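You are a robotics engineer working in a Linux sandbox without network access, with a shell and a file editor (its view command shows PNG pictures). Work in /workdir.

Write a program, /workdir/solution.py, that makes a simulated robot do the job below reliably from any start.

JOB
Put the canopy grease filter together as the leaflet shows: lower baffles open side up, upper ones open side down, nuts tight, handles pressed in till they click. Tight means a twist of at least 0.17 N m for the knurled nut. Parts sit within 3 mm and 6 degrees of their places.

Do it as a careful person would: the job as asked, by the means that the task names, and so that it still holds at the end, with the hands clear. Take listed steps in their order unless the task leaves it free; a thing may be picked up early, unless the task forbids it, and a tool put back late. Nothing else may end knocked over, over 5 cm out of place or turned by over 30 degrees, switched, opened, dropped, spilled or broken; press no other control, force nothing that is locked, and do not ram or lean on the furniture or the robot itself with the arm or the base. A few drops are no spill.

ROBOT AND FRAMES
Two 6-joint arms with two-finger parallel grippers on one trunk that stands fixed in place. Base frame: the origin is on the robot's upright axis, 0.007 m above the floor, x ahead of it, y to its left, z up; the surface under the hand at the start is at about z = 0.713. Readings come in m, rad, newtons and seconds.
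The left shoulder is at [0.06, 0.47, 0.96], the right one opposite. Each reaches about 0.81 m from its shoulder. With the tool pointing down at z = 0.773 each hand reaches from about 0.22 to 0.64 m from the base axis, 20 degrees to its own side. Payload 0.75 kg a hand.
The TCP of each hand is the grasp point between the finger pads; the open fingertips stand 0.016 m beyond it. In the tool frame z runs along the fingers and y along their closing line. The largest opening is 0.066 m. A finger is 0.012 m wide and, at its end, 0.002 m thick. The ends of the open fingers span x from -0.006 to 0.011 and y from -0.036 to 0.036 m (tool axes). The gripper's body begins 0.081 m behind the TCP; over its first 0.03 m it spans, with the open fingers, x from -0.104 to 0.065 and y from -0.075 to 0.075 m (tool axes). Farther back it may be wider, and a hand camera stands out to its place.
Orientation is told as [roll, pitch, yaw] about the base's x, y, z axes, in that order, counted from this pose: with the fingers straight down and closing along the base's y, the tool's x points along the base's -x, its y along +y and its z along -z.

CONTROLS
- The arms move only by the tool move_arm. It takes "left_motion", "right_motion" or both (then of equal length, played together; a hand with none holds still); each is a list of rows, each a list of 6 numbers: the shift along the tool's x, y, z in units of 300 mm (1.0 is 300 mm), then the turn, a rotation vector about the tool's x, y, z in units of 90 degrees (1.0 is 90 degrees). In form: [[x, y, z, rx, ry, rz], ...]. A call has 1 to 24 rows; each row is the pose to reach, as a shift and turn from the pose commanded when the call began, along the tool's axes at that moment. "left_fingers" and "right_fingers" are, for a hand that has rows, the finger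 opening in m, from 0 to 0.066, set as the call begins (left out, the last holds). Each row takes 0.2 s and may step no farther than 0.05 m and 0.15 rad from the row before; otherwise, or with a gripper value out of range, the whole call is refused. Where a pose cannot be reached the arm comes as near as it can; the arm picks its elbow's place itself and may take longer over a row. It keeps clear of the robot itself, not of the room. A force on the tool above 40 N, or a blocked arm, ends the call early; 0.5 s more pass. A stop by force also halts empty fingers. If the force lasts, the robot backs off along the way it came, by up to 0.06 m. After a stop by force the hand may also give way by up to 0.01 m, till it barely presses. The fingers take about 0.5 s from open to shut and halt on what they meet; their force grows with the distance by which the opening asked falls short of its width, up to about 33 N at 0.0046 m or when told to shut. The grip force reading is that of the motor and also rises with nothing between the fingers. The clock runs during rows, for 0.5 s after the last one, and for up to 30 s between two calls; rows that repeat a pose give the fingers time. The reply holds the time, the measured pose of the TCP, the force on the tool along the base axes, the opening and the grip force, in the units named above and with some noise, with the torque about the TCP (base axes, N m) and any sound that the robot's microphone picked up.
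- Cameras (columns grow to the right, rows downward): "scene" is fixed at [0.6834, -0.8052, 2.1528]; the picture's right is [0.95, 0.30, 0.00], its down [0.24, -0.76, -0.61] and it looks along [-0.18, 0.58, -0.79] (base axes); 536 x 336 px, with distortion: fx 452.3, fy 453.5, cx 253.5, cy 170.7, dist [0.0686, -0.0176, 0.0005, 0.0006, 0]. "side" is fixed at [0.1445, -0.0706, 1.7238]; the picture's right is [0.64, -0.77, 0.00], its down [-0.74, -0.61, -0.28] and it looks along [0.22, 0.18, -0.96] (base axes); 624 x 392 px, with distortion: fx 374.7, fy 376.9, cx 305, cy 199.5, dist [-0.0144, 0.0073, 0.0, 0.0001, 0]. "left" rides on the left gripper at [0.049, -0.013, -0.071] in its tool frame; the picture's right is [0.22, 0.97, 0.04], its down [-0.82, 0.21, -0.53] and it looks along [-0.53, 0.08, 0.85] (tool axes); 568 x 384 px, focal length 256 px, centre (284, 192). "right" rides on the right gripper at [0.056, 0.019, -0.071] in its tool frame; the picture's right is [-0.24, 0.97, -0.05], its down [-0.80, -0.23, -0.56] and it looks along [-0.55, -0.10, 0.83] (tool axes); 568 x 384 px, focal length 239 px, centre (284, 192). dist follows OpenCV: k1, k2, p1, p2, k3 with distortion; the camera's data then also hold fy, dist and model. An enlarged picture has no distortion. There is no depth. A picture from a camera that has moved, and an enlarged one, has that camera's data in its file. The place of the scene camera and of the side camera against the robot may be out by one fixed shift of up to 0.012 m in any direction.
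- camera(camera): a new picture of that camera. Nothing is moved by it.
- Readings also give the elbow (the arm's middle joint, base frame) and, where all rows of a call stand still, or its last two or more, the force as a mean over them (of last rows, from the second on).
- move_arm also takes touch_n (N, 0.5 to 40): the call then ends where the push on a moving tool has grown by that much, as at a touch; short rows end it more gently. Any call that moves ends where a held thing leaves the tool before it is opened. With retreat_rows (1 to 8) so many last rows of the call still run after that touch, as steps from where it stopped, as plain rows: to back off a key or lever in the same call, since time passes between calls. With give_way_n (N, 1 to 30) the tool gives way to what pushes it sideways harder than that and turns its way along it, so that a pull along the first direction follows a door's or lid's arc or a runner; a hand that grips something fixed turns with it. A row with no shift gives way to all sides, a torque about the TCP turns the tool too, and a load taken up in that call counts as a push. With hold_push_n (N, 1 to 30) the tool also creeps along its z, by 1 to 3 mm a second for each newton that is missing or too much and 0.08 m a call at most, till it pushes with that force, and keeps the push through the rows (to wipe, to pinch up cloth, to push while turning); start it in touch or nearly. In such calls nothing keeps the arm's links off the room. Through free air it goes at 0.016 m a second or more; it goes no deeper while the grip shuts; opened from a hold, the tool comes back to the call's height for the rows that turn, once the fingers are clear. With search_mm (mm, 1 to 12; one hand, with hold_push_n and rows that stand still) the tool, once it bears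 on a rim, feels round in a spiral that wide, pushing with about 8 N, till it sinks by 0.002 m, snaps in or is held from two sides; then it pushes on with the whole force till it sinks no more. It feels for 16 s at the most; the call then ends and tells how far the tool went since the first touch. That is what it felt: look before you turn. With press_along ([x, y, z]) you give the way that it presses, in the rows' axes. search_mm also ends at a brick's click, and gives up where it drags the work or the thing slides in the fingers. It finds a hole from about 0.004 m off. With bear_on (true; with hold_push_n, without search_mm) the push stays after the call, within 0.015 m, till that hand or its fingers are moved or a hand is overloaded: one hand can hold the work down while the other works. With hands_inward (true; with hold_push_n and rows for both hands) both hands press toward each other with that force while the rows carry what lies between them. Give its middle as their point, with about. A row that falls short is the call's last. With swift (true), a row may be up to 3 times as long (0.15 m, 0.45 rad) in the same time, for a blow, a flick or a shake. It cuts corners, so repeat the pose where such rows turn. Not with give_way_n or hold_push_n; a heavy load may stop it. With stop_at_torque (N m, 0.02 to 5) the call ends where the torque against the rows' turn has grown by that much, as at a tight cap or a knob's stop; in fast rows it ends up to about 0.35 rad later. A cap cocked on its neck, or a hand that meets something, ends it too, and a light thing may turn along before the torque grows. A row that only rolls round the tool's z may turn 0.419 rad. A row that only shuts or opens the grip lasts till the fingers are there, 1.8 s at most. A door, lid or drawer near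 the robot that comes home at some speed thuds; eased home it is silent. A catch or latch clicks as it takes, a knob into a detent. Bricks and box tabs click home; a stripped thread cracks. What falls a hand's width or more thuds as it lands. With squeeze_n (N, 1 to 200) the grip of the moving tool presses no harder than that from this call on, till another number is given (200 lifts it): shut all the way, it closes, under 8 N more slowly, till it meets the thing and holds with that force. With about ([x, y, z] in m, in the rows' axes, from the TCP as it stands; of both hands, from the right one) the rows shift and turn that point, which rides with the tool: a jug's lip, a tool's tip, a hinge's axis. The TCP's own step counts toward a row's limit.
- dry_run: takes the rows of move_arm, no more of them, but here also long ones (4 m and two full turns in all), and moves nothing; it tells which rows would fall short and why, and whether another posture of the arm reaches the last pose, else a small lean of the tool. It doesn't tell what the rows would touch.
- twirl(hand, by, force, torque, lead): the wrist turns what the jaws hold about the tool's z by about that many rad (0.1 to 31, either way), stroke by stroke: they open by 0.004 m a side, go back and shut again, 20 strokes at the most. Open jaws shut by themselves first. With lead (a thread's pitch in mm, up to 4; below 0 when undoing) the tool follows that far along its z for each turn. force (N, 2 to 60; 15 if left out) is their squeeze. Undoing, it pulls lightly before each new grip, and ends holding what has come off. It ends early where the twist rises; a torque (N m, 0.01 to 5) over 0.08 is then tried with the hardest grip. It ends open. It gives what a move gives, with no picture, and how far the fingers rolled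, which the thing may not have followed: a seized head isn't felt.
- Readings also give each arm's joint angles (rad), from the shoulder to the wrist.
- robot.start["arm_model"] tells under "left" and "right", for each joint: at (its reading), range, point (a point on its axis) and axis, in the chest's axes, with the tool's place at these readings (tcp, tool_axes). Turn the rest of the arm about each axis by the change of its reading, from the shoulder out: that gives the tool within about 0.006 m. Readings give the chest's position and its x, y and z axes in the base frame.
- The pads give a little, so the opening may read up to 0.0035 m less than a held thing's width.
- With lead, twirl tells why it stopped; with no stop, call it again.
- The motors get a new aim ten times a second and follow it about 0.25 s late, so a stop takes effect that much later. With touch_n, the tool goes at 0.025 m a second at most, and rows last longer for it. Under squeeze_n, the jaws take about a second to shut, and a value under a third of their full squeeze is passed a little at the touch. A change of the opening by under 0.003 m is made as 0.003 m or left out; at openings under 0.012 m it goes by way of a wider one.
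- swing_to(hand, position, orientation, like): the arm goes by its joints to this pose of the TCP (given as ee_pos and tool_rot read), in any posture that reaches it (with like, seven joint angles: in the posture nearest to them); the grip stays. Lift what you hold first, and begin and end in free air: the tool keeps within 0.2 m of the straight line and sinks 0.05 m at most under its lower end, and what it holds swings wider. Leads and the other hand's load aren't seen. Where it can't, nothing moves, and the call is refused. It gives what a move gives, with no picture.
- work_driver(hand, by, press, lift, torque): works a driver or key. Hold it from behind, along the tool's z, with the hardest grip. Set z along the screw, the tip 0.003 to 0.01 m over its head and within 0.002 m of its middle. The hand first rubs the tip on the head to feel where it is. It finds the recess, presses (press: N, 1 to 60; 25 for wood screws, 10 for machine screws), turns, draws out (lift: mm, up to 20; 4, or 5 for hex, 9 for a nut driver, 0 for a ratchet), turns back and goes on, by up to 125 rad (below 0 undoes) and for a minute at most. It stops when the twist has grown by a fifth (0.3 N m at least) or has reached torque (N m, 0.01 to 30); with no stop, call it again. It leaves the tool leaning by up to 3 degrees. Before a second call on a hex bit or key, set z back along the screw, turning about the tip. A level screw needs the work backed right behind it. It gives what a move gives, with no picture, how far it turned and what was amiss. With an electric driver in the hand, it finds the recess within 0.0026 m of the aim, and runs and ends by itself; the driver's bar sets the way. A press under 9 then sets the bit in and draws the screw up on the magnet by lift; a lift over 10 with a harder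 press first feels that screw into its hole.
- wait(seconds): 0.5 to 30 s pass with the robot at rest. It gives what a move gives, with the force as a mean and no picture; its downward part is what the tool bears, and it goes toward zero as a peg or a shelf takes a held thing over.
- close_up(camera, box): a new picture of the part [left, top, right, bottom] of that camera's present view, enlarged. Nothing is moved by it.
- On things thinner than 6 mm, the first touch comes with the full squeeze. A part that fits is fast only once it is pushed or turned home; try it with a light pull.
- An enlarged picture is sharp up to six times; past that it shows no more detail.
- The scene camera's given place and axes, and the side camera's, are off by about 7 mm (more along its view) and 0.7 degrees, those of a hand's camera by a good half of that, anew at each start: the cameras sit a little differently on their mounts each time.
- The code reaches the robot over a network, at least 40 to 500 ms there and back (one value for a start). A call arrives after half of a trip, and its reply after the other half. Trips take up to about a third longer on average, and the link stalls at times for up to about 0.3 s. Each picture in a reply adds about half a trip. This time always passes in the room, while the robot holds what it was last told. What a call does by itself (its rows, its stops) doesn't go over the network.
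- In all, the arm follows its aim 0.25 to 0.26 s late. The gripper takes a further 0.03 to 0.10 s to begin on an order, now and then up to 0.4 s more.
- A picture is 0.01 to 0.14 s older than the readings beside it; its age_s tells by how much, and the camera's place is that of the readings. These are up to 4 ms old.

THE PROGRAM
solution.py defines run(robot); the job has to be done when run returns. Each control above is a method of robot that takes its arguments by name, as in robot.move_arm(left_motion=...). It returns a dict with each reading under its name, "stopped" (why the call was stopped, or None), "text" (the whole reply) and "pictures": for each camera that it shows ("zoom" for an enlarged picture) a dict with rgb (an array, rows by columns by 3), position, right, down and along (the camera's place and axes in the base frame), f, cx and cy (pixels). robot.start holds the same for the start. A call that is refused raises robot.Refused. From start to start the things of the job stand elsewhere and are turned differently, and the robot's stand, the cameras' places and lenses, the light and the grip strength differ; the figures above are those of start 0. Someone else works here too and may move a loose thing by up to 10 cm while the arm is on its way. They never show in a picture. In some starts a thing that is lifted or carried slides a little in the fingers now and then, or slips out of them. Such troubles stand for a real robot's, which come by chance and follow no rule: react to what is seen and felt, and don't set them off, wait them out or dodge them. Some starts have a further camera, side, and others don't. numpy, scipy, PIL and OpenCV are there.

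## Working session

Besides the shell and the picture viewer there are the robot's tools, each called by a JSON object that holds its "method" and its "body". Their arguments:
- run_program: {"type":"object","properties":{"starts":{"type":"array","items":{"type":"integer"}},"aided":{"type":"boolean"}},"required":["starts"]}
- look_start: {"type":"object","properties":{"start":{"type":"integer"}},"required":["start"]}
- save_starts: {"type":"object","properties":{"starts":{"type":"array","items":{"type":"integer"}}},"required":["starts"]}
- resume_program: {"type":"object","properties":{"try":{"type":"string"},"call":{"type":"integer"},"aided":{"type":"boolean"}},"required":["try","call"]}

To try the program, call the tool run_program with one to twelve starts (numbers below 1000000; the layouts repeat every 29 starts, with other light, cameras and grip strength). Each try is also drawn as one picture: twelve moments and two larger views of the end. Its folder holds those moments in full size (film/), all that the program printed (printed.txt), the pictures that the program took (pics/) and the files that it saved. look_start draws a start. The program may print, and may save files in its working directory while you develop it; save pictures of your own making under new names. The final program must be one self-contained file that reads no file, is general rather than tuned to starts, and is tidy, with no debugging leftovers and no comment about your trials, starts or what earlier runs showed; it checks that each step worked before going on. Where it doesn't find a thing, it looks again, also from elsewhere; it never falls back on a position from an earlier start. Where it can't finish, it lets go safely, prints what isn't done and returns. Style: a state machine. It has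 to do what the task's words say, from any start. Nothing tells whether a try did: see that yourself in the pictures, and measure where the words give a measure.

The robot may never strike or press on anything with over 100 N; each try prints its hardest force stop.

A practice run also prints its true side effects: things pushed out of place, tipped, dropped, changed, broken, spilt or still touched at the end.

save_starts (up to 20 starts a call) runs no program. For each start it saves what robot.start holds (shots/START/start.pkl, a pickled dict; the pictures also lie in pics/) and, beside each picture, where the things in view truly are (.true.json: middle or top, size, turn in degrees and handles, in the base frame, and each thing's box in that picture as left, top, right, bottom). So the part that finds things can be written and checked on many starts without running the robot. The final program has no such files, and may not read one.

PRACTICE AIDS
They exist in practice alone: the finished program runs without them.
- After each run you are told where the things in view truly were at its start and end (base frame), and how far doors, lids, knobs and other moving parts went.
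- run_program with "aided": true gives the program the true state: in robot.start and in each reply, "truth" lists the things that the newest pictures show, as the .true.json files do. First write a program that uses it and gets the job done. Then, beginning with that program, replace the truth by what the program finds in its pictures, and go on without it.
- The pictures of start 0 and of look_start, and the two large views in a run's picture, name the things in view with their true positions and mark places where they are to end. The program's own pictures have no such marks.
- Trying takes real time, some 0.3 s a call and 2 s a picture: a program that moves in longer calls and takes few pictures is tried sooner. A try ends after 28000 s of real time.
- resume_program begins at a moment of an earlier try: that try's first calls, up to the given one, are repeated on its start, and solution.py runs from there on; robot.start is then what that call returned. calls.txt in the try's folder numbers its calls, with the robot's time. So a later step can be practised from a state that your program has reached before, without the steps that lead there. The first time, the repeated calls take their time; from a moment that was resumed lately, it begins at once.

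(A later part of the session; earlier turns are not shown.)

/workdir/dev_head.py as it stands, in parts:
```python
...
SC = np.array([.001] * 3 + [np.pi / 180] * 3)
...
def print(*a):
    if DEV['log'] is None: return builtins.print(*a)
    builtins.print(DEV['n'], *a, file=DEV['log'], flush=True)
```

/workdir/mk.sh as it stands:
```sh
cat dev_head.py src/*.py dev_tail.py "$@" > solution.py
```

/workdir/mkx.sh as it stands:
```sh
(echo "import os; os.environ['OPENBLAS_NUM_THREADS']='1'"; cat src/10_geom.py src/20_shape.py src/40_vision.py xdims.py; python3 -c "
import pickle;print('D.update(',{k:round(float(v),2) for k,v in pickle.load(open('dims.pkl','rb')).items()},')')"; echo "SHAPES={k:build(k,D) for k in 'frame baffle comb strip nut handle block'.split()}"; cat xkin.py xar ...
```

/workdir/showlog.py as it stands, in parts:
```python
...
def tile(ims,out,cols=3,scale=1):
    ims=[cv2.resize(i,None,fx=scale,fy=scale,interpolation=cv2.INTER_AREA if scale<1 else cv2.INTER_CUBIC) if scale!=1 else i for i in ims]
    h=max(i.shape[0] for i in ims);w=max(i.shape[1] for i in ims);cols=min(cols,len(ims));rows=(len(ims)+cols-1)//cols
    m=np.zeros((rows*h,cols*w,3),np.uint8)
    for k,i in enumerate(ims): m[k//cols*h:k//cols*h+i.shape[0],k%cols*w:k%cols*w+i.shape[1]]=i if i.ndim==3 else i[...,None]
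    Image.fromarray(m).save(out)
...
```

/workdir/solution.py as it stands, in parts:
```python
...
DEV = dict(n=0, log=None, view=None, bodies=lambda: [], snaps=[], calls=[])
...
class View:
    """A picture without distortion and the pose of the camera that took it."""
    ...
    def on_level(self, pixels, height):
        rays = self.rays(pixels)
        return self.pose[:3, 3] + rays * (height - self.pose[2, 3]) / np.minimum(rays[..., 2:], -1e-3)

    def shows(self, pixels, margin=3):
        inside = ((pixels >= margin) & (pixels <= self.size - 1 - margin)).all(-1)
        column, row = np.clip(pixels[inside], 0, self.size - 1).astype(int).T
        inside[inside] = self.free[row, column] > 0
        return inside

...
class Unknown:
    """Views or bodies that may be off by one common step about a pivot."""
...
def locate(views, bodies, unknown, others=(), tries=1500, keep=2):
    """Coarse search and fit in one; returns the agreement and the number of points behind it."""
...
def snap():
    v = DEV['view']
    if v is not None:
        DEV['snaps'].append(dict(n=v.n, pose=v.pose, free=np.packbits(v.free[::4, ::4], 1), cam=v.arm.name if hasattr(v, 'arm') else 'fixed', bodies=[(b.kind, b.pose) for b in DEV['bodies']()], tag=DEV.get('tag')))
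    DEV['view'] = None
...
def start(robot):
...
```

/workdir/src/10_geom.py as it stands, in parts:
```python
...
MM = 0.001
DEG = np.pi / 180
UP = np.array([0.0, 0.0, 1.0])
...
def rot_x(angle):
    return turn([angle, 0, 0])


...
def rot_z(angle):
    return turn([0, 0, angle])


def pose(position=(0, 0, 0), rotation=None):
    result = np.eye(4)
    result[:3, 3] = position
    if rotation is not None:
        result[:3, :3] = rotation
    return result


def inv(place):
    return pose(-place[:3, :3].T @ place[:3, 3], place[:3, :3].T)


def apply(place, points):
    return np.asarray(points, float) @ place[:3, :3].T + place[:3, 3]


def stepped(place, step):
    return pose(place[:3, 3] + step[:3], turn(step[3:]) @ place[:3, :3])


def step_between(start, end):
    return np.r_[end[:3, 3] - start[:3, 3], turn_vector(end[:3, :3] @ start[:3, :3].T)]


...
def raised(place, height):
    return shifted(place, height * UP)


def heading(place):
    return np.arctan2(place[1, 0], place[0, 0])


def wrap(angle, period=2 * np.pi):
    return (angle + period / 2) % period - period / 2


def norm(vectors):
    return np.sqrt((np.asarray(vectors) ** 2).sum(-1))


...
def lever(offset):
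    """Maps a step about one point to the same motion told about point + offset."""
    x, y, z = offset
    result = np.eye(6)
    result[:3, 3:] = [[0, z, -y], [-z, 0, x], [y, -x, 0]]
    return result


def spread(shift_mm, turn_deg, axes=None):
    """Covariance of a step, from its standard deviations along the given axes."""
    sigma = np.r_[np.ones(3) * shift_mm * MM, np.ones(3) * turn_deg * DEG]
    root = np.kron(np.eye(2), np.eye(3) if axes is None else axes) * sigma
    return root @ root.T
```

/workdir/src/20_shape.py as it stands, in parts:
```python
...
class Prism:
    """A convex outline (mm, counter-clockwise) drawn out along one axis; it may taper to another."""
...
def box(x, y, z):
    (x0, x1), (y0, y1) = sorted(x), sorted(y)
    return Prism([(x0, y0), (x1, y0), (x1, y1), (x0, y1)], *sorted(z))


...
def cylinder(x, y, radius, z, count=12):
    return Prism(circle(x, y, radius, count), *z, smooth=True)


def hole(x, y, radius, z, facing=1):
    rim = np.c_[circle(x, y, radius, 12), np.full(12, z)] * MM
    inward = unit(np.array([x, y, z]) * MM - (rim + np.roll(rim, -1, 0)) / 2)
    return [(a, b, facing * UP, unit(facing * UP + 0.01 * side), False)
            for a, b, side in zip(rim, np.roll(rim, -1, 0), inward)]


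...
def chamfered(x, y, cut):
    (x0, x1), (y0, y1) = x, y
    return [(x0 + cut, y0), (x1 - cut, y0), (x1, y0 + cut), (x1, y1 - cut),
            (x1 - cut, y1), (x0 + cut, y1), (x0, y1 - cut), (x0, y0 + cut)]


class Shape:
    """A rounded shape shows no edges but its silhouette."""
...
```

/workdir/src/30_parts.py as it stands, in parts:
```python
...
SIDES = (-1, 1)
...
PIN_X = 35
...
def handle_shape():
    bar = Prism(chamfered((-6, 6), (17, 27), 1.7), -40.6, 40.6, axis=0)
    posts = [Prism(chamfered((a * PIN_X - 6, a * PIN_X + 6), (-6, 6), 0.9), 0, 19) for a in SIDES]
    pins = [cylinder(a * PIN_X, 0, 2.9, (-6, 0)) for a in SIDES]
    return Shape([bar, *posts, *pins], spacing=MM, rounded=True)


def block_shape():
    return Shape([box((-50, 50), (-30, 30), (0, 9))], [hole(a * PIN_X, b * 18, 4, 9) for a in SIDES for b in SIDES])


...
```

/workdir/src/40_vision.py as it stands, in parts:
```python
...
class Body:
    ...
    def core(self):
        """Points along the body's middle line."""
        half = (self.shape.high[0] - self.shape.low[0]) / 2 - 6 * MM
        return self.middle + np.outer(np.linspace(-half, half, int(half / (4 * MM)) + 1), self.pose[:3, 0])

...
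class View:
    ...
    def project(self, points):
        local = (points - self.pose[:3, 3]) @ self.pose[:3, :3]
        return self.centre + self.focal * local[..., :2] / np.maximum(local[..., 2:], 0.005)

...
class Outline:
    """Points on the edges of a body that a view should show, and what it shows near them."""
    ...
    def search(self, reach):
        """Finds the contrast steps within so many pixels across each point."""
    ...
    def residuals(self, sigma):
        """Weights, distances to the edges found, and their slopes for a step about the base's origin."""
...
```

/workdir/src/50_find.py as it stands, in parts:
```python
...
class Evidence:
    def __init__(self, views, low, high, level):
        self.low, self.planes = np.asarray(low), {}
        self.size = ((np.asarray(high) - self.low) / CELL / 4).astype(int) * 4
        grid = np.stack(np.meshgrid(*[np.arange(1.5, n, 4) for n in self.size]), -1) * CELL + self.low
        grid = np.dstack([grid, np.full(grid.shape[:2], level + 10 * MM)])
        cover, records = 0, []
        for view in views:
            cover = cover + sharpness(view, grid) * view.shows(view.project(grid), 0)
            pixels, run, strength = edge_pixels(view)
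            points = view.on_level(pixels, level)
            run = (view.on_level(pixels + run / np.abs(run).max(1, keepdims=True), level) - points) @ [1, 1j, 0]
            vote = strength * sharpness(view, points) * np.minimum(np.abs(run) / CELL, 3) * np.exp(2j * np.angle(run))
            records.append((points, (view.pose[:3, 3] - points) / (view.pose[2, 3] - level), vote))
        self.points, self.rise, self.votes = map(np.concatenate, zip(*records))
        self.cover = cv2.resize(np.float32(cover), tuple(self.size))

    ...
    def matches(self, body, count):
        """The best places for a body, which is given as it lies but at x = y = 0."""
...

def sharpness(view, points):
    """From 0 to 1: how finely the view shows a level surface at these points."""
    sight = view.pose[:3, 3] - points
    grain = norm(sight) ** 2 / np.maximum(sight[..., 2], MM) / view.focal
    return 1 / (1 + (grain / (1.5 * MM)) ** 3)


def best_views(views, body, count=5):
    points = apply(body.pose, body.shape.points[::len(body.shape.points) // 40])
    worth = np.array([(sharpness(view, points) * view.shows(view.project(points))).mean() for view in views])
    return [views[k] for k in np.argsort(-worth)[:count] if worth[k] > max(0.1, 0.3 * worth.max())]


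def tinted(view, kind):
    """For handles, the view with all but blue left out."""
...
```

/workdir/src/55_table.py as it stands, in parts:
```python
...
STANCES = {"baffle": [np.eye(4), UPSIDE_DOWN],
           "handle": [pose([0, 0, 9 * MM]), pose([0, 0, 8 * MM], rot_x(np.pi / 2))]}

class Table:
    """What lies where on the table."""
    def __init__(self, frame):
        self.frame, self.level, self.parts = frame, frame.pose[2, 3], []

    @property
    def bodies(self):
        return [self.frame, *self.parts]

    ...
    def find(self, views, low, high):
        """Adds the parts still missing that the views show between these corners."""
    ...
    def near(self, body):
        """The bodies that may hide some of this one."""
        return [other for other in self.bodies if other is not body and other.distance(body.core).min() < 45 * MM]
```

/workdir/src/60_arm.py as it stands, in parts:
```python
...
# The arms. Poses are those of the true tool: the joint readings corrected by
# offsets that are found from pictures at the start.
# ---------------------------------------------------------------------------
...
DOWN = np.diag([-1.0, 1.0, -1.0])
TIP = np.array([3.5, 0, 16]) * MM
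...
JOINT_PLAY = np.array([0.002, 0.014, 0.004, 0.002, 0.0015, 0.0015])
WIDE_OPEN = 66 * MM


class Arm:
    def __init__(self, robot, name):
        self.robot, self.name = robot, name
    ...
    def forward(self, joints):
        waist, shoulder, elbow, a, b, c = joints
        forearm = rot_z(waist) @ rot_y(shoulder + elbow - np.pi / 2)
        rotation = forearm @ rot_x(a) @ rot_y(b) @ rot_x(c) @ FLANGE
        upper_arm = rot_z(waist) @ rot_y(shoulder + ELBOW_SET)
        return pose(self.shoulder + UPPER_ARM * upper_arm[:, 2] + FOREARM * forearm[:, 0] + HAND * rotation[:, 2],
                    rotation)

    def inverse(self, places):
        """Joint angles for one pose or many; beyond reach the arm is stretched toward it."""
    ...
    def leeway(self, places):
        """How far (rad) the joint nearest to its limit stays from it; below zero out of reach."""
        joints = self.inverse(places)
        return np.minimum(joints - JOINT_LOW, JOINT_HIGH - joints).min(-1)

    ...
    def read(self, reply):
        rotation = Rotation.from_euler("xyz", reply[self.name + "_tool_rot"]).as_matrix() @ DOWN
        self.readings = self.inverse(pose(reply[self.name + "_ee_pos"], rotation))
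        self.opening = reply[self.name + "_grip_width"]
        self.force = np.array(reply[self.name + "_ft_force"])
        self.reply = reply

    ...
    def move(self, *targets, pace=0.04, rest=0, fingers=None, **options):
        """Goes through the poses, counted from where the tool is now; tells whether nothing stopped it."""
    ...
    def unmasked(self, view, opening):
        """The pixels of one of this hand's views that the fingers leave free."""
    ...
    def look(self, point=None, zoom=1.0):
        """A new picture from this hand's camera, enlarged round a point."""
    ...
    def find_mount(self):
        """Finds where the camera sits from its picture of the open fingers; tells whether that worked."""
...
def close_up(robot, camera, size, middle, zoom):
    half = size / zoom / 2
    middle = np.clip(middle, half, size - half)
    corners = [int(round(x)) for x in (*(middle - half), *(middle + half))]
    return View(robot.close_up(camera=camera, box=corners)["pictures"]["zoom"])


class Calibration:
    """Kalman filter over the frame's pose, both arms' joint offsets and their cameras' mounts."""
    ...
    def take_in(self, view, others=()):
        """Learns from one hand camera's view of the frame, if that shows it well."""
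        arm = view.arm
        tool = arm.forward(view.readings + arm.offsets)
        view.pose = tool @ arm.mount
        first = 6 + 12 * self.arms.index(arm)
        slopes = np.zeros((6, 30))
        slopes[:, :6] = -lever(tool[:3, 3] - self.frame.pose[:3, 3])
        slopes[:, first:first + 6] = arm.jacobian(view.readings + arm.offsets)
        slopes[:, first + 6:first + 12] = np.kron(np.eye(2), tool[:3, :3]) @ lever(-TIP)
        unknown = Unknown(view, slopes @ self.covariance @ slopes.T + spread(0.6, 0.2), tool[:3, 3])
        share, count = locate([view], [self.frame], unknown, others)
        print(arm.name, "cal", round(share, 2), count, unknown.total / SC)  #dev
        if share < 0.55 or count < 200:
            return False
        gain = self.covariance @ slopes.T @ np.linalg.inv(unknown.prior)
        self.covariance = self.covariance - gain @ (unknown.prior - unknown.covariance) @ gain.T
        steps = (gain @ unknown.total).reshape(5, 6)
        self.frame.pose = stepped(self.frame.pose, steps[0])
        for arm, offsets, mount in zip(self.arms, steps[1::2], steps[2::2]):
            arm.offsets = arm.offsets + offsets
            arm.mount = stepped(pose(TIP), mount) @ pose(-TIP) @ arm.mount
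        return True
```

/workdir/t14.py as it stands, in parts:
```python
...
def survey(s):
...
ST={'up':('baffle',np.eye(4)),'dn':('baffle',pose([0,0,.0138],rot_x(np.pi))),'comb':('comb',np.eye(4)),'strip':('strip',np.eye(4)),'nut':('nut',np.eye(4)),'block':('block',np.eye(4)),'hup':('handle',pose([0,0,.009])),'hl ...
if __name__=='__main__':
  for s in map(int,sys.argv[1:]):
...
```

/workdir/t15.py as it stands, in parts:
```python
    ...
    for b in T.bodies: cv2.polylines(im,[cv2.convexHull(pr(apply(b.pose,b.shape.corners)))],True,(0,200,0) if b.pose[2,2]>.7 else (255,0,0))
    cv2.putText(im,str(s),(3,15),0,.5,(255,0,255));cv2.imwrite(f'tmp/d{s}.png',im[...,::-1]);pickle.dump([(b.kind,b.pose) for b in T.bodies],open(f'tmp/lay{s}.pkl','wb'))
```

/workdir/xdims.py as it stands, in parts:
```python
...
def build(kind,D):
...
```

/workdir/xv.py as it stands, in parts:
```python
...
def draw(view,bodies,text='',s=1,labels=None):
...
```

View /workdir/tmp/a.png

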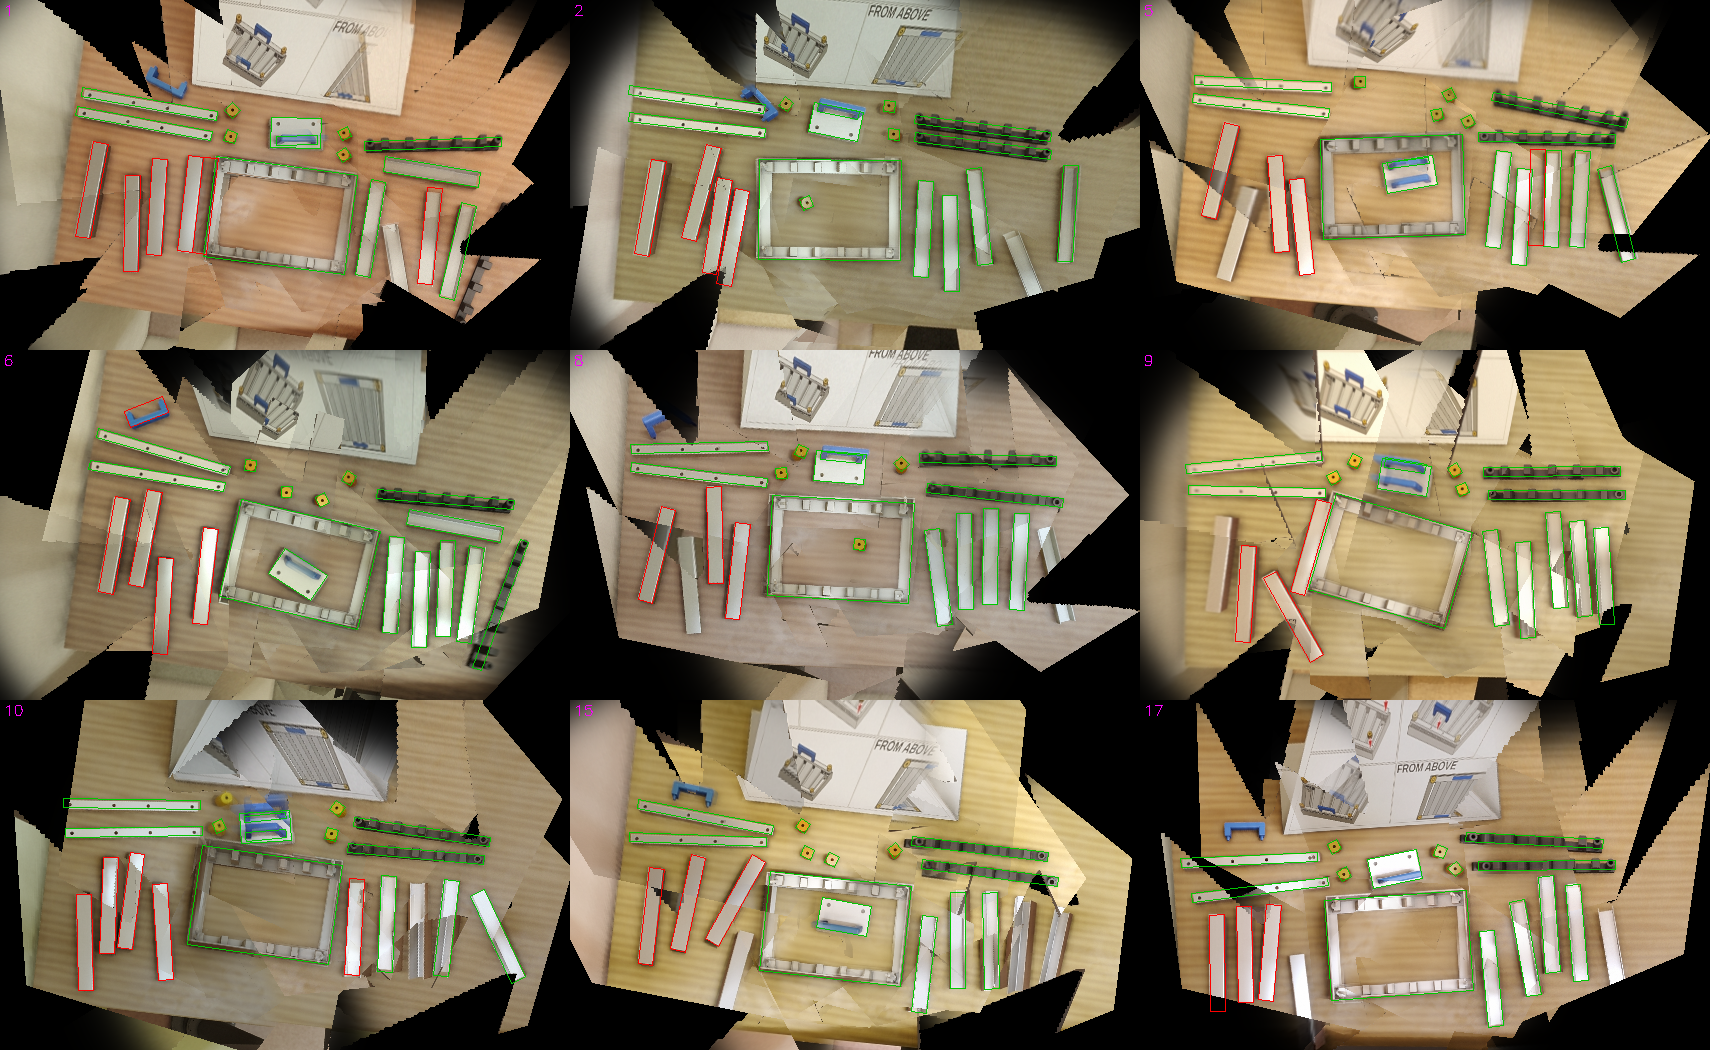

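```bash
cd /workdir && cat > fitdims.py <<'E'
from t14 import *
def fitdims(sets,build,P,blue=False,sigs=(3,2,1.5,1,1,1),viewsd=(.4,.1)):
    # sets: (views, body, others, pose sd(6, base axes))
    P=np.array(P,float);m=len(P)
    def edges(P):
        s,h,r=build(P);return np.array([e[:2] for x in s for e in x.edges]+[e[:2] for x in h for e in x])
    base=[[v.pose for v in S[0]] for S in sets];b0=[S[1].pose for S in sets]
    X=[np.zeros((1+len(S[0]),6)) for S in sets]
    for sig in sigs:
        s,h,r=build(P);sh=Shape(s,h,.8*MM,r);E0=edges(P);dE=np.array([(edges(P+1e-3*e)-E0)*1e3 for e in np.eye(m)])
        H=np.eye(m)*.2;g=np.zeros(m);back=[];rr=[]
        for k,(vs,b,oth,sd) in enumerate(sets):
            b.shape=sh;b.pose=stepped(b0[k],X[k][0]);n=m+X[k].size;A=np.zeros((n,n));c=np.zeros(n)
            pr=1/(np.r_[sd,np.tile(np.repeat(viewsd,3),len(vs))]*np.tile(SC,len(vs)+1))**2;i=np.arange(m,n);A[i,i]=pr;c[m:]=-pr*X[k].ravel()
            for j,v in enumerate(vs):
                v.pose=stepped(base[k][j],X[k][j+1]);o=Outline(tinted(v,'handle' if blue else ''),b,oth,3.)
                if len(o):
                    w,d,sl=o.search(int(2.5*sig)+1).residuals(sig);J=np.zeros((len(o),n));e=sh.edge[o.index];t=sh.share[o.index][:,None]
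                    J[:,:m]=np.einsum('mpi,pi->pm',(dE[:,e,0]*(1-t)+dE[:,e,1]*t)@b.pose[:3,:3].T,sl[:,:3]);J[:,m:m+6]=sl@lever(-b.pose[:3,3]);J[:,m+6*j+6:m+6*j+12]=-sl@lever(-v.pose[:3,3])
                    A+=J.T*w@J/4/sig**2;c+=J.T*w@d/4/sig**2;rr.append(w.mean())
                v.pose=base[k][j]
            K=np.linalg.solve(A[m:,m:],np.c_[A[m:,:m],c[m:]]);H+=A[:m,:m]-A[:m,m:]@K[:,:m];g+=c[:m]-A[:m,m:]@K[:,m];back.append(K)
        d=np.linalg.solve(H,g);P=P+d*1.3
        for k,K in enumerate(back): X[k]+=1.3*(K[:,m]-K[:,:m]@d).reshape(-1,6)
    print(P,'w',round(np.mean(rr),2),'dz',np.median([x[0,2] for x in X]).round(5)*1e3,len(sets));return P
def handle(P):
    l,w,h0,h1,c,pw,py,pc,pr,pl=P
    return [Prism(chamfered((-w,w),(h0,h1),c),-l,l,axis=0)]+[Prism(chamfered((a*35-pw,a*35+pw),(-py,py),pc),0,h0+2.5) for a in SIDES]+[cylinder(a*35,0,pr,(-pl,0)) for a in SIDES],[],True
def baffle(P):
    l,w,h,t,t2=P;return [box((-l,l),(-w,w),(0,t2))]+[box((-l,l),(a*w,a*(w-t)),(0,h)) for a in SIDES],[],False
def nut(P): return [cylinder(0,0,P[0],(0,P[1]),24)],[hole(0,0,P[2],P[1])],False
def strip(P): return [box((-P[0],P[0]),(-P[1],P[1]),(0,P[2]))],[hole(a*x,0,r,P[2]) for a in SIDES for x,r in ((P[3],P[4]),(P[5],P[6]))],False
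def block(P): return [box((-P[0],P[0]),(-P[1],P[1]),(0,P[2]))],[hole(a*35,b*P[3],P[4],P[2]) for a in SIDES for b in SIDES],False
if __name__=='__main__':
    S={}
    for s in (0,3,6,7,10,13,14,16,18):
        vs,fr=survey(s);T=Table(fr);T.parts=[Body(*b) for b in pickle.load(open(f'tmp/lay{s}.pkl','rb'))[1:]]
        for b in T.parts:
            up=b.pose[2,2]>.7;w=best_views(vs,b);sd=[3,3,.2,.1,.1,2]
            if b.kind=='handle' and not up: sd=[3,3,3,5,5,5]
            else: b.pose=pose([*b.pose[:2,3],T.level],rot_z(heading(b.pose)))@(UPSIDE_DOWN if not up else pose([0,0,.009*(b.kind=='handle')]))
            if len(w)>1 and (b.kind!='baffle' or up==(b.pose[1,3]<.1)): S.setdefault(b.kind+('' if up or b.kind=='handle' else 'v'),[]).append((w,b,T.near(b),sd))
    for bl in (True,False): fitdims(S['handle'],handle,[40.6,6,17,27,1.7,6,6,.9,2.9,6],bl,sigs=(3,3,2,2,1.5,1.5,1,1,1))
    for k in ('baffle','bafflev'): fitdims(S[k],baffle,[96.2,15,13.8,1,1],sigs=(1.5,1,1,.7,.7))
    fitdims(S['nut'],nut,[11,11.3,3.1]);fitdims(S['strip'],strip,[137,9,6,125,3.65,35,3.5]);fitdims(S['block'],block,[50,30,9,18,4])
    ims=[]
    for w,b,o,sd in S['handle'][:18]:
        c=np.clip(w[0].project(b.middle)*2,[140,100],[996,668]).astype(int);ims.append(draw(w[0],[b]+o,s=2)[c[1]-100:c[1]+100,c[0]-140:c[0]+140])
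    tile(ims,'tmp/a.png',6)
E
python3 fitdims.py
```

```text
[39.72  4.84 18.52 27.72  1.16  4.88  5.12 -3.83 -0.17  5.65] w 0.65 dz -0.02 14
[40.31  4.92 18.79 28.33  0.57  4.89  5.01 -0.75  1.31  5.33] w 0.69 dz 0.0 14
[96.05 15.31 11.89 -0.12  0.15] w 0.59 dz 0.05 35
[95.88 14.65 12.83  0.02  0.19] w 0.66 dz -0.12999999999999998 19
[11.3  10.59  2.46] w 0.74 dz 0.08 31
[139.43   9.48   0.77 127.02   3.09  35.63   2.98] w 0.73 dz 0.12000000000000001 12
[50.42 30.28  9.77 18.12  4.01] w 0.66 dz -0.01 9
```

View /workdir/tmp/a.png

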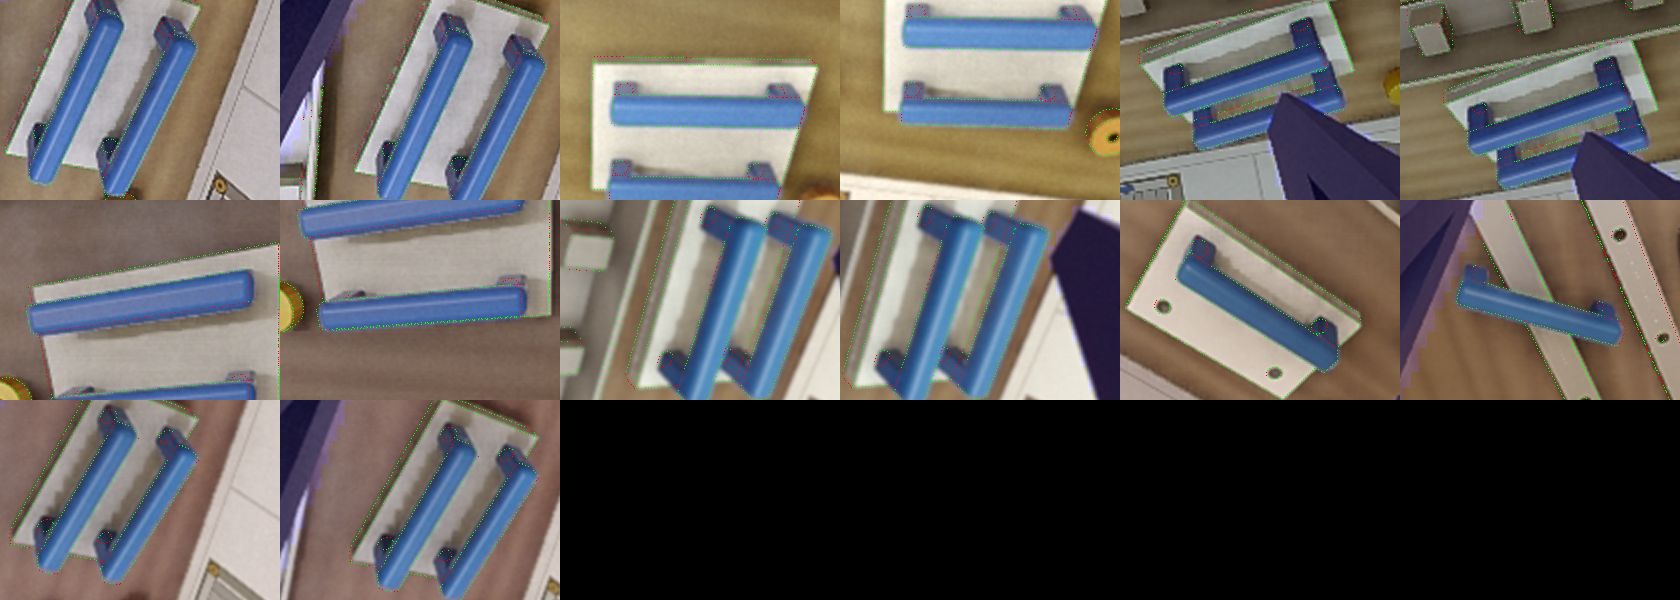

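```bash
cd /workdir && python3 - <<'E'
s=open('src/30_parts.py').read()
s=s.replace("chamfered((-6, 6), (17, 27), 1.7), -40.6, 40.6","chamfered((-5, 5), (17.5, 27.5), 1.2), -40.2, 40.2").replace("(a * PIN_X - 6, a * PIN_X + 6), (-6, 6), 0.9), 0, 19)","(a * PIN_X - 5, a * PIN_X + 5), (-5, 5), 0.4), 0, 19)").replace("(0, 9))], [hole(a * PIN_X, b * 18, 4, 9)","(0, 10))], [hole(a * PIN_X, b * 18, 4, 10)")
open('src/30_parts.py','w').write(s)
s=open('src/55_table.py').read()
s=s.replace("pose([0, 0, 9 * MM]), pose([0, 0, 8 * MM], rot_x(np.pi / 2))]","pose([0, 0, 10 * MM]), pose([0, 0, 5 * MM], rot_x(np.pi / 2)),\n                      pose([0, 0, 11 * MM], rot_x(np.pi / 2))]")
s=s.replace('''frame.pose[2, 3], []
''','''frame.pose[2, 3], []
        self.wall = pose([0, 0.59, 0])
        self.leaflet = pose([0.58, 0.2, 0], rot_z(np.pi / 2))
''')
s+='''
    def find_bounds(self, views):
        """Finds the foot of the wall on the left and that of the leaflet behind the parts."""
        self.corners = np.concatenate([apply(body.pose, body.shape.corners) for body in self.bodies])
        line = Body("line", pose(self.level * UP), Shape([box((-205, 205), (0, 0.3), (0, 0.3))], spacing=4 * MM))
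        found = {}
        for name, low, high, way in (("wall", (0.15, self.corners[:, 1].max() - 0.05), (0.9, 0.9), 0),
                                     ("leaflet", (self.frame.pose[0, 3] + 0.12, -0.15), (0.9, 0.6), -np.pi / 2)):
            for place in Evidence(views, low, high, self.level).matches(line, 40):
                turned = wrap(heading(place) - way, np.pi)
                place = pose(place[:3, 3], rot_z(way + turned))
                x, y, _ = apply(inv(place), self.corners).T
                if abs(turned) < 0.35 and -0.12 < y[np.abs(x) < 0.17].max(initial=-1) < 6 * MM:
                    found.setdefault(name, place)
        print("bounds", [(k, v[:2, 3], round(heading(v) / DEG)) for k, v in found.items()])  #dev
        ahead = self.corners[np.abs(self.corners[:, 1] - self.frame.pose[1, 3]) < 0.17]
        self.wall = found.get("wall", pose([0, self.corners[:, 1].max(), 0]))
        self.leaflet = found.get("leaflet", pose([ahead[:, 0].max(), self.frame.pose[1, 3], 0], rot_z(-np.pi / 2)))

    def room(self, points):
        """How far points stay from the wall, the leaning leaflet and the robot's own base plate."""
        wall = -apply(inv(self.wall), points)[..., 1]
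        local = apply(inv(self.leaflet), points)
        leaflet = np.maximum(np.abs(local[..., 0]) - 0.22, 0.6 * (points[..., 2] - self.level) - 0.8 * local[..., 1])
        plate = np.maximum(points[..., 0] - 0.175, points[..., 2] - 0.86)
        return np.minimum(np.minimum(wall, leaflet), plate)
'''
s=s.replace("pose([0.58, 0.2, 0], rot_z(np.pi / 2))","pose([0.58, 0.2, 0], rot_z(-np.pi / 2))")
open('src/55_table.py','w').write(s)
s=open('src/10_geom.py').read()
s=s.replace('''def stepped(''','''def carried(places, points):
    """The points as each of many poses would carry them."""
    return np.asarray(points) @ places[..., :3, :3].swapaxes(-1, -2) + places[..., None, :3, 3]


def stepped(''')
open('src/10_geom.py','w').write(s)
s=open('src/60_arm.py').read()
s=s.replace('''WIDE_OPEN = 66 * MM
''','''WIDE_OPEN = 66 * MM
HULL = MM * np.array([(x, side * y, z) for side in SIDES for x, y, z in [
    (-45, 75, -81), (30, 75, -81), (-45, 75, -111), (30, 75, -111), (-104, 25, -85), (-125, 25, -135),
    (70, 35, -58), (75, 35, -90), (35, 50, -215), (-35, 50, -215)]])
''')
open('src/60_arm.py','w').write(s)
E
cat > src/70_survey.py <<'E'


# ---------------------------------------------------------------------------
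# Looking round with the hand cameras.
# ---------------------------------------------------------------------------

class Trouble(Exception):
    """A step did not work; the state machine decides how to go on."""


WORK_LOW, WORK_HIGH, ROUGH_LEVEL = np.array([0.15, -0.47]), np.array([0.8, 0.72]), 0.72
RANDOM = np.random.default_rng(0)


def grid(low, high, level, spacing):
    x, y = np.meshgrid(*[np.arange(a + spacing / 2, b, spacing) for a, b in zip(low, high)])
    return np.c_[x.ravel(), y.ravel(), np.full(x.size, level)]


class Surveyor:
    def __init__(self, robot):
        self.robot = robot
        self.left, self.right = self.arms = Arm(robot, "left"), Arm(robot, "right")
        self.table = Table(Body("frame", pose([0.4, 0.1, ROUGH_LEVEL])))
        self.views = []
        DEV['bodies'] = lambda: self.table.bodies  #dev

    def park(self, arm):
        place = pose(arm.shoulder + [0.26, 0, 0.04], DOWN)
        if norm(step_between(arm.pose, place)[:3]) > 0.03:
            arm.move(raised(arm.pose, max(0, self.table.level + 0.11 - arm.pose[2, 3])), place)

    def make_way(self, arm):
        self.park(self.right if arm is self.left else self.left)

    def look_at(self, points, weights=1.0, arms=None, roll=None, lean=None, heights=(0.11, 0.22)):
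        """Takes a picture from the safe pose that shows the points best."""
        options, count = [], 900
        for arm in arms or self.arms:
            places = np.tile(np.eye(4), (count, 1, 1))
            spots = RANDOM.choice(points, count, p=None if np.isscalar(weights) else weights / weights.sum())
            places[:, :3, 3] = spots + RANDOM.uniform(-0.17, 0.17, (count, 3))
            places[:, 2, 3] = self.table.level + RANDOM.uniform(*heights, count)
            rolls = RANDOM.uniform(-2.8, 2.8, count) if roll is None else RANDOM.normal(roll, 0.15, count)
            scatter = RANDOM.normal(size=(count, 3)) * [0.22, 0.22, 0]
            outward = np.angle((places[:, :3, 3] - arm.shoulder) @ [1, 1j, 0])
            places[:, :3, :3] = (Rotation.from_rotvec(np.outer(outward, UP))
                                 * Rotation.from_rotvec(scatter + (0 if lean is None else lean))
                                 * Rotation.from_rotvec(np.outer(rolls, UP))).as_matrix() @ DOWN
            safe = (arm.leeway(places) > 0.1) & (self.table.room(carried(places, np.r_[HULL, [TIP]])).min(1) > 0.03)
            if not safe.any():
                continue
            places, cameras = places[safe], places[safe] @ arm.mount
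            seen = arm.lens.shows(arm.lens.project(apply(arm.told_mount, carried(np.linalg.inv(cameras), points))), 10)
            worth = (seen * weights * sharpness(cameras[:, None], arm.lens.focal, points)).sum(1)
            worth *= 1 - 0.05 * np.abs(arm.inverse(places) - arm.joints).max(1) - 0.6 * (lean is not None) * norm(scatter[safe])
            options.append((worth.max(), arm, places[worth.argmax()]))
        if not options:
            raise Trouble("no hand can see that place")
        _, arm, place = max(options, key=lambda option: option[0])
        self.travel(arm, place, fingers=WIDE_OPEN)
        return arm.look()

    def travel(self, arm, place, **options):
        self.make_way(arm)
        arm.move(place, rest=1, **options)

    def find_frame(self):
        """Finds the frame roughly, in the scene camera's picture or else in a hand camera's."""
        for arm in self.arms[::-1]:
            self.park(arm)
        frame, scene = self.table.frame, View(self.robot.start["pictures"]["scene"])
        for attempt in range(10):
            spot = frame.pose[:3, 3] + RANDOM.normal(size=3) * [0.03, 0.1, 0] * (attempt > 0)
            if attempt % 3:
                view = self.look_at(grid(spot[:2] - 0.15, spot[:2] + 0.15, ROUGH_LEVEL, 0.06), heights=(0.18, 0.26))
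            else:
                zoom = norm(spot - scene.pose[:3, 3]) / scene.focal / (1.7 * MM)
                view = close_up(self.robot, "scene", scene.size, scene.project(spot), max(zoom, 1))
            for place in Evidence([view], WORK_LOW, WORK_HIGH, ROUGH_LEVEL).matches(Body("frame", pose(ROUGH_LEVEL * UP)), 4):
                body = Body("frame", place)
                share, count = locate([view], [body], Unknown(body, spread(12, [2, 2, 3])))
                print("frame", attempt, round(share, 2), count)  #dev
                if share > 0.52 and count > 200:
                    frame.pose = pose(view.on_level(view.project(body.pose[:3, 3]), ROUGH_LEVEL),
                                      rot_z(wrap(heading(body.pose), np.pi)))
                    return
        raise Trouble("the frame is not in sight")

    def calibrate(self):
        """Finds each camera's mount and each arm's joint offsets from views of the frame."""
        frame, views = self.table.frame, []
        calibration = Calibration(self.arms, frame)
        rim = np.array([(x, y, 20) for x in (-90, 90) for y in (-130, -45, 45, 130)]) * MM
        postures = [(0, 0, 0), (-1, 0.3, -0.1), (-1.8, -0.2, -0.3), (-0.4, -0.3, -0.4), (0.8, 0.3, -0.3), (1.8, -0.2, 0)]
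        for arm in self.arms:
            mounted, good = False, 0
            for roll, *lean in postures * 3:
                view = self.look_at(apply(frame.pose, rim), arms=[arm], roll=roll, lean=np.r_[lean, 0], heights=(0.11, 0.17))
                if not mounted:
                    mounted = arm.find_mount()
                    view.free = arm.unmasked(view, arm.opening)
                if mounted and calibration.take_in(view):
                    views.append(view)
                    good += 1
                    if good == len(postures):
                        break
            if good < 4:
                raise Trouble(f"the {arm.name} hand's camera could not be calibrated")
        calibration = Calibration(self.arms, frame)
        for view in views:
            calibration.take_in(view)
        for view in views:
            view.pose = view.arm.forward(view.readings + view.arm.offsets) @ view.arm.mount
        self.table.level, self.views = frame.pose[2, 3], views
        print('offsets', self.left.offsets / DEG, self.right.offsets / DEG, frame.pose[:3, 3] / MM)  #dev

    def sweep(self, views, points, arms, most):
        """Adds views till the points have been seen well, or no more of them can be."""
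        for _ in range(most):
            cover = sum((sharpness(v.pose, v.focal, points) * v.shows(v.project(points), 8) for v in views),
                        np.zeros(len(points)))
            if (cover < 1).mean() < 0.03:
                break
            views.append(self.look_at(points, np.exp(-1.5 * cover), arms))

    def survey(self):
        points = grid(WORK_LOW + 0.04, WORK_HIGH - [0.08, 0.04], self.table.level, 0.035)
        self.sweep(self.views, points[points[:, 1] < 0], [self.right], 7)
        self.sweep(self.views, points[points[:, 1] > 0], [self.left], 7)
        self.table.find(self.views, WORK_LOW, WORK_HIGH)
        self.table.find_bounds(self.views)
E
python3 - <<'E'
s=open('/workdir/src/50_find.py').read()
s=s.replace('''def sharpness(view, points):
    """From 0 to 1: how finely the view shows a level surface at these points."""
    sight = view.pose[:3, 3] - points''','''def sharpness(camera, focal, points):
    """From 0 to 1: how finely a camera shows a level surface at these points."""
    sight = camera[..., :3, 3] - points''').replace("MM) / view.focal","MM) / focal").replace("sharpness(view, ","sharpness(view.pose, view.focal, ")
open('/workdir/src/50_find.py','w').write(s)
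s=open('/workdir/src/60_arm.py').read()
s=s.replace('        print(arm.name, "cal", round(share, 2), count, unknown.total / SC)  #dev','        if share < .65: print(arm.name, "cal", round(share, 2), count, unknown.total / SC)  #dev')
open('/workdir/src/60_arm.py','w').write(s)
E
cat > e4.py <<'E'
def main(robot):
    S = int(os.getcwd().split('start')[-1])
    J = Surveyor(robot); J.find_frame(); J.calibrate(); T = J.table
    data = DEV['data'] = dict(frame=T.frame.pose, arms=[(a.offsets, a.mount) for a in J.arms])
    DEV['tag'] = 'survey'; J.survey(); data['bodies'] = [(b.kind, b.pose) for b in T.bodies]; snap()
    if S in (35, 40, 29):
        for k, b in enumerate(T.bodies):
            if [c for c in T.bodies[:k] if c.kind == b.kind and (c.pose[2, 2] > .7) == (b.pose[2, 2] > .7)]: continue
            p = apply(b.pose, [.085, .11, .02]) if b.kind == 'frame' else b.middle if b.kind in ('nut', 'block', 'handle') else min(b.core[[1, -2]], key=lambda p: norm(p[:2] - [.45, .2]))
            arm = J.left if p[1] > 0.02 else J.right
            for roll in (-2, -1, 0, 1, 2):
                try: J.look_at(p + RANDOM.normal(size=(12, 3)) * [.02, .02, 0], arms=[arm], roll=roll, heights=(.08, .11))
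                except Trouble: continue
                snap(); DEV['tag'] = 'm%d' % k; arm.look(p, 3 if b.kind in ('block', 'handle') else 5); snap(); DEV['tag'] = 'x'
E
sh mk.sh e4.py; python3 -c "exec(open('solution.py').read())"
```

```text
(no output)
```

{"method": "run_program", "body": {"starts": [29,30,31,33,34,35,37,38,39,40,44,46]}}

```text
start 29: the program ran to its end; ended at 236 s after 189 calls; force stops 0; side effects: none; picture: runs/013_start29/film.png
truly, at the start (base frame, m): 
truly, at the end (base frame, m): 
calls 189 real 205 cpu 11

start 30: the program ran to its end; ended at 98 s after 61 calls; force stops 0; side effects: none; picture: runs/013_start30/film.png
truly, at the start (base frame, m): 
truly, at the end (base frame, m): 
calls 61 real 93 cpu 8

start 31: the program ran to its end; ended at 93 s after 61 calls; force stops 0; side effects: none; picture: runs/013_start31/film.png
truly, at the start (base frame, m): 
truly, at the end (base frame, m): 
calls 61 real 91 cpu 8

start 33: the program ran to its end; ended at 98 s after 63 calls; force stops 0; side effects: none; picture: runs/013_start33/film.png
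truly, at the start (base frame, m): 
truly, at the end (base frame, m): 
calls 63 real 91 cpu 8

start 34: the program ran to its end; ended at 100 s after 62 calls; force stops 0; side effects: none; picture: runs/013_start34/film.png
truly, at the start (base frame, m): 
truly, at the end (base frame, m): 
calls 62 real 96 cpu 8

start 35: the program ran to its end; ended at 278 s after 207 calls; force stops 0; side effects: none; picture: runs/013_start35/film.png
truly, at the start (base frame, m): 
truly, at the end (base frame, m): 
calls 207 real 229 cpu 11

start 37: the program ran to its end; ended at 112 s after 61 calls; force stops 0; side effects: none; picture: runs/013_start37/film.png
truly, at the start (base frame, m): 
truly, at the end (base frame, m): 
calls 61 real 100 cpu 7

start 38: the program ran to its end; ended at 110 s after 70 calls; force stops 0; side effects: none; picture: runs/013_start38/film.png
truly, at the start (base frame, m): 
truly, at the end (base frame, m): 
calls 70 real 102 cpu 7

start 39: the program ran to its end; ended at 108 s after 61 calls; force stops 0; side effects: none; picture: runs/013_start39/film.png
truly, at the start (base frame, m): 
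truly, at the end (base frame, m): 
calls 61 real 98 cpu 8

start 40: the program ran to its end; ended at 347 s after 191 calls; force stops 0; side effects: none; picture: runs/013_start40/film.png
truly, at the start (base frame, m): 
truly, at the end (base frame, m): 
calls 191 real 262 cpu 10

start 44: the program ran to its end; ended at 78 s after 75 calls; force stops 0; side effects: none; picture: runs/013_start44/film.png
truly, at the start (base frame, m): 
truly, at the end (base frame, m): 
File "solution.py", line 1185, in main
    J = Surveyor(robot); J.find_frame(); J.calibrate(); T = J.table
                                         ~~~~~~~~~~~^^
  File "solution.py", line 1126, in calibrate
    raise Trouble(f"the {arm.name} hand's camera could not be calibrated")
<run_path>.Trouble: the left hand's camera could not be calibrated

calls 75 real 84 cpu 2

start 46: the program ran to its end; ended at 111 s after 61 calls; force stops 0; side effects: none; picture: runs/013_start46/film.png
truly, at the start (base frame, m): 
truly, at the end (base frame, m): 
calls 61 real 99 cpu 9
```

```bash
cd /workdir && for s in runs/013_*; do echo ${s#*start} $(grep -v "mount\|offs" $s/log.txt | cut -d' ' -f2- | sed 's/0\.//g;s/\^//g;s/(\./(/g;s/array//g'); done
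```

```text
29 frame 0 78 746 comb 86/65 82/68 | 33/93 block 79 | 44 handle 74 66(29) | v40 strip 85 84 | 44 baffle v92(68) v92(36) v87(49) 83(55) 81(61) 81(56) 80(66) v77(63) 69(64) | 35 nut 87 86 83 80 | bounds [('wall', ([45, 66]), 1), ('leaflet', ([61, 22]), -88)]
30 frame 0 76 753 comb 83/73 81/80 | 30/185 block 86 | 44 handle v81 78 | v40(14) strip 89 87 | 33 baffle v91(73) v91(65) v90(64) v86(67) 83(50) 82(68) 80(63) 78(56) 78(63) | 37 nut 89 88 85 85 | bounds [('wall', ([49, 6 ]), -8), ('leaflet', ([66, 13]), -99)]
31 frame 0 76 775 comb 82/64 82/75 | 28/188 block 72 | 39 handle v73(52) 58(39) | v34 strip 78 75 | 36 baffle 83(70) v81(54) 79(70) 78(41) 77(58) v76(61) v75(68) v74(53) 74(54) | 18(14) nut 83 82 80 71 | bounds [('wall', ([62, 63]), -4), ('leaflet', ([68, 18]), -94)]
33 frame 0 76 738 comb 87/63 84/64 | 35/181 block 73 | 54 handle v73(42) 47 | 42(73) strip 83 80 | 38 baffle v92(52) v87(52) 83(64) 81(66) v80(39) 80(72) v79(66) 78(67) 77(60) | v58(51) nut 83 83 82 80 | bounds [('wall', ([47, 62]), -5), ('leaflet', ([64, 15]), -94)]
34 frame 0 81 778 comb 87/73 85/94 | 35/244 block 77 | 46 handle 75(50) 63(42) | v31 strip 84 79 | 28 baffle v91(60) v89(70) v88(67) v87(62) 82(66) 82(54) 79(53) 76(64) 74(50) | 34 nut 84 83 80 | bounds [('wall', ([48, 65]), -5), ('leaflet', ([71, 18]), -95)]
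35 frame 0 77 822 comb 88/96 85/88 | 47/55 block 80 | 47 handle 80(26) v73 | v33 strip 79 72 | 43 baffle v83(62) v83(66) v82(60) 81(51) 80(60) 79(52) 76(55) v74 69(57) | 44(42) nut 83 80 78 67 | 62 bounds [('wall', ([45, 58]), -8), ('leaflet', ([66, 09]), -98)]
37 frame 0 76 761 comb 87/64 86/65 | 32/138 block 86 | 44 handle 56(29) 52 | v43 strip 76 69 | 42 baffle v92(56) v88(59) v86(60) v84(61) 84(64) 83(64) 82(73) 81(62) 79(64) | nut 88 87 82 82 | bounds [('wall', ([6 , 62]), -3), ('leaflet', ([ 64, -28]), -90)]
38 frame 0 74 741 comb 83/68 81/73 | block 74 | 41 handle 85(33) 83(21) | v39(21) strip 87 85 | baffle v96(75) v95(68) v89(55) v86(75) 81(67) 80(39) 79(47) 78(64) 78(53) | nut 89 88 88 86 | bounds [('wall', ([53, 65]), -1), ('leaflet', ([67, 2 ]), -90)]
39 frame 0 76 836 comb 89/77 88/97 | block 73 | 36 handle 73(46) 69(30) | v46(73) strip 86 85 | 25 baffle v91(69) v87(64) v87(68) v86(71) 82(56) 82(62) 81(65) 80(63) 79(58) | v42(42) nut 88 84 81 79 | bounds [('wall', ([46, 64]), -7), ('leaflet', ([68, 17]), -96)]
40 frame 0 74 725 comb 87/87 83/72 | 32/211 block 77 | 39 handle 78(46) 76(46) | v39(78) strip 86 85 | 35 baffle v90(66) v88(61) v84(61) 83(61) 83(62) 82(53) 82(60) v80(58) v71 | v49(47) nut 80 79 78 74 | bounds [('wall', ([41, 6 ]), -6), ('leaflet', ([64, 13]), -97)]
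44 frame 0 79 773 Traceback (most recent call last): File "solution.py", line 1179, in run try: main(Proxy(robot)) ~~~~ File "solution.py", line 1185, in main J = Surveyor(robot); J.find_frame(); J.calibrate(); T = J.table ~~~~~~~~~~~ File "solution.py", line 1126, in calibrate raise Trouble(f"the {arm.name} hand's camera could not be calibrated") the left hand's camera could not be calibrated
46 frame 0 28 787 frame 0 37 765 frame 0 78 701 comb 84/60 84/52 | 33/83 block 70 | 44 handle v65(60) 57 | v39(14) strip 79 78 | 40 baffle v83(70) v80(61) 79(58) 78(61) 78(50) v77(62) v77(61) 75(54) v56 | 40 nut 78 76 74 71 | bounds [('wall', ([6 , 67]), 4), ('leaflet', ([6 , 23]), -86)]
```

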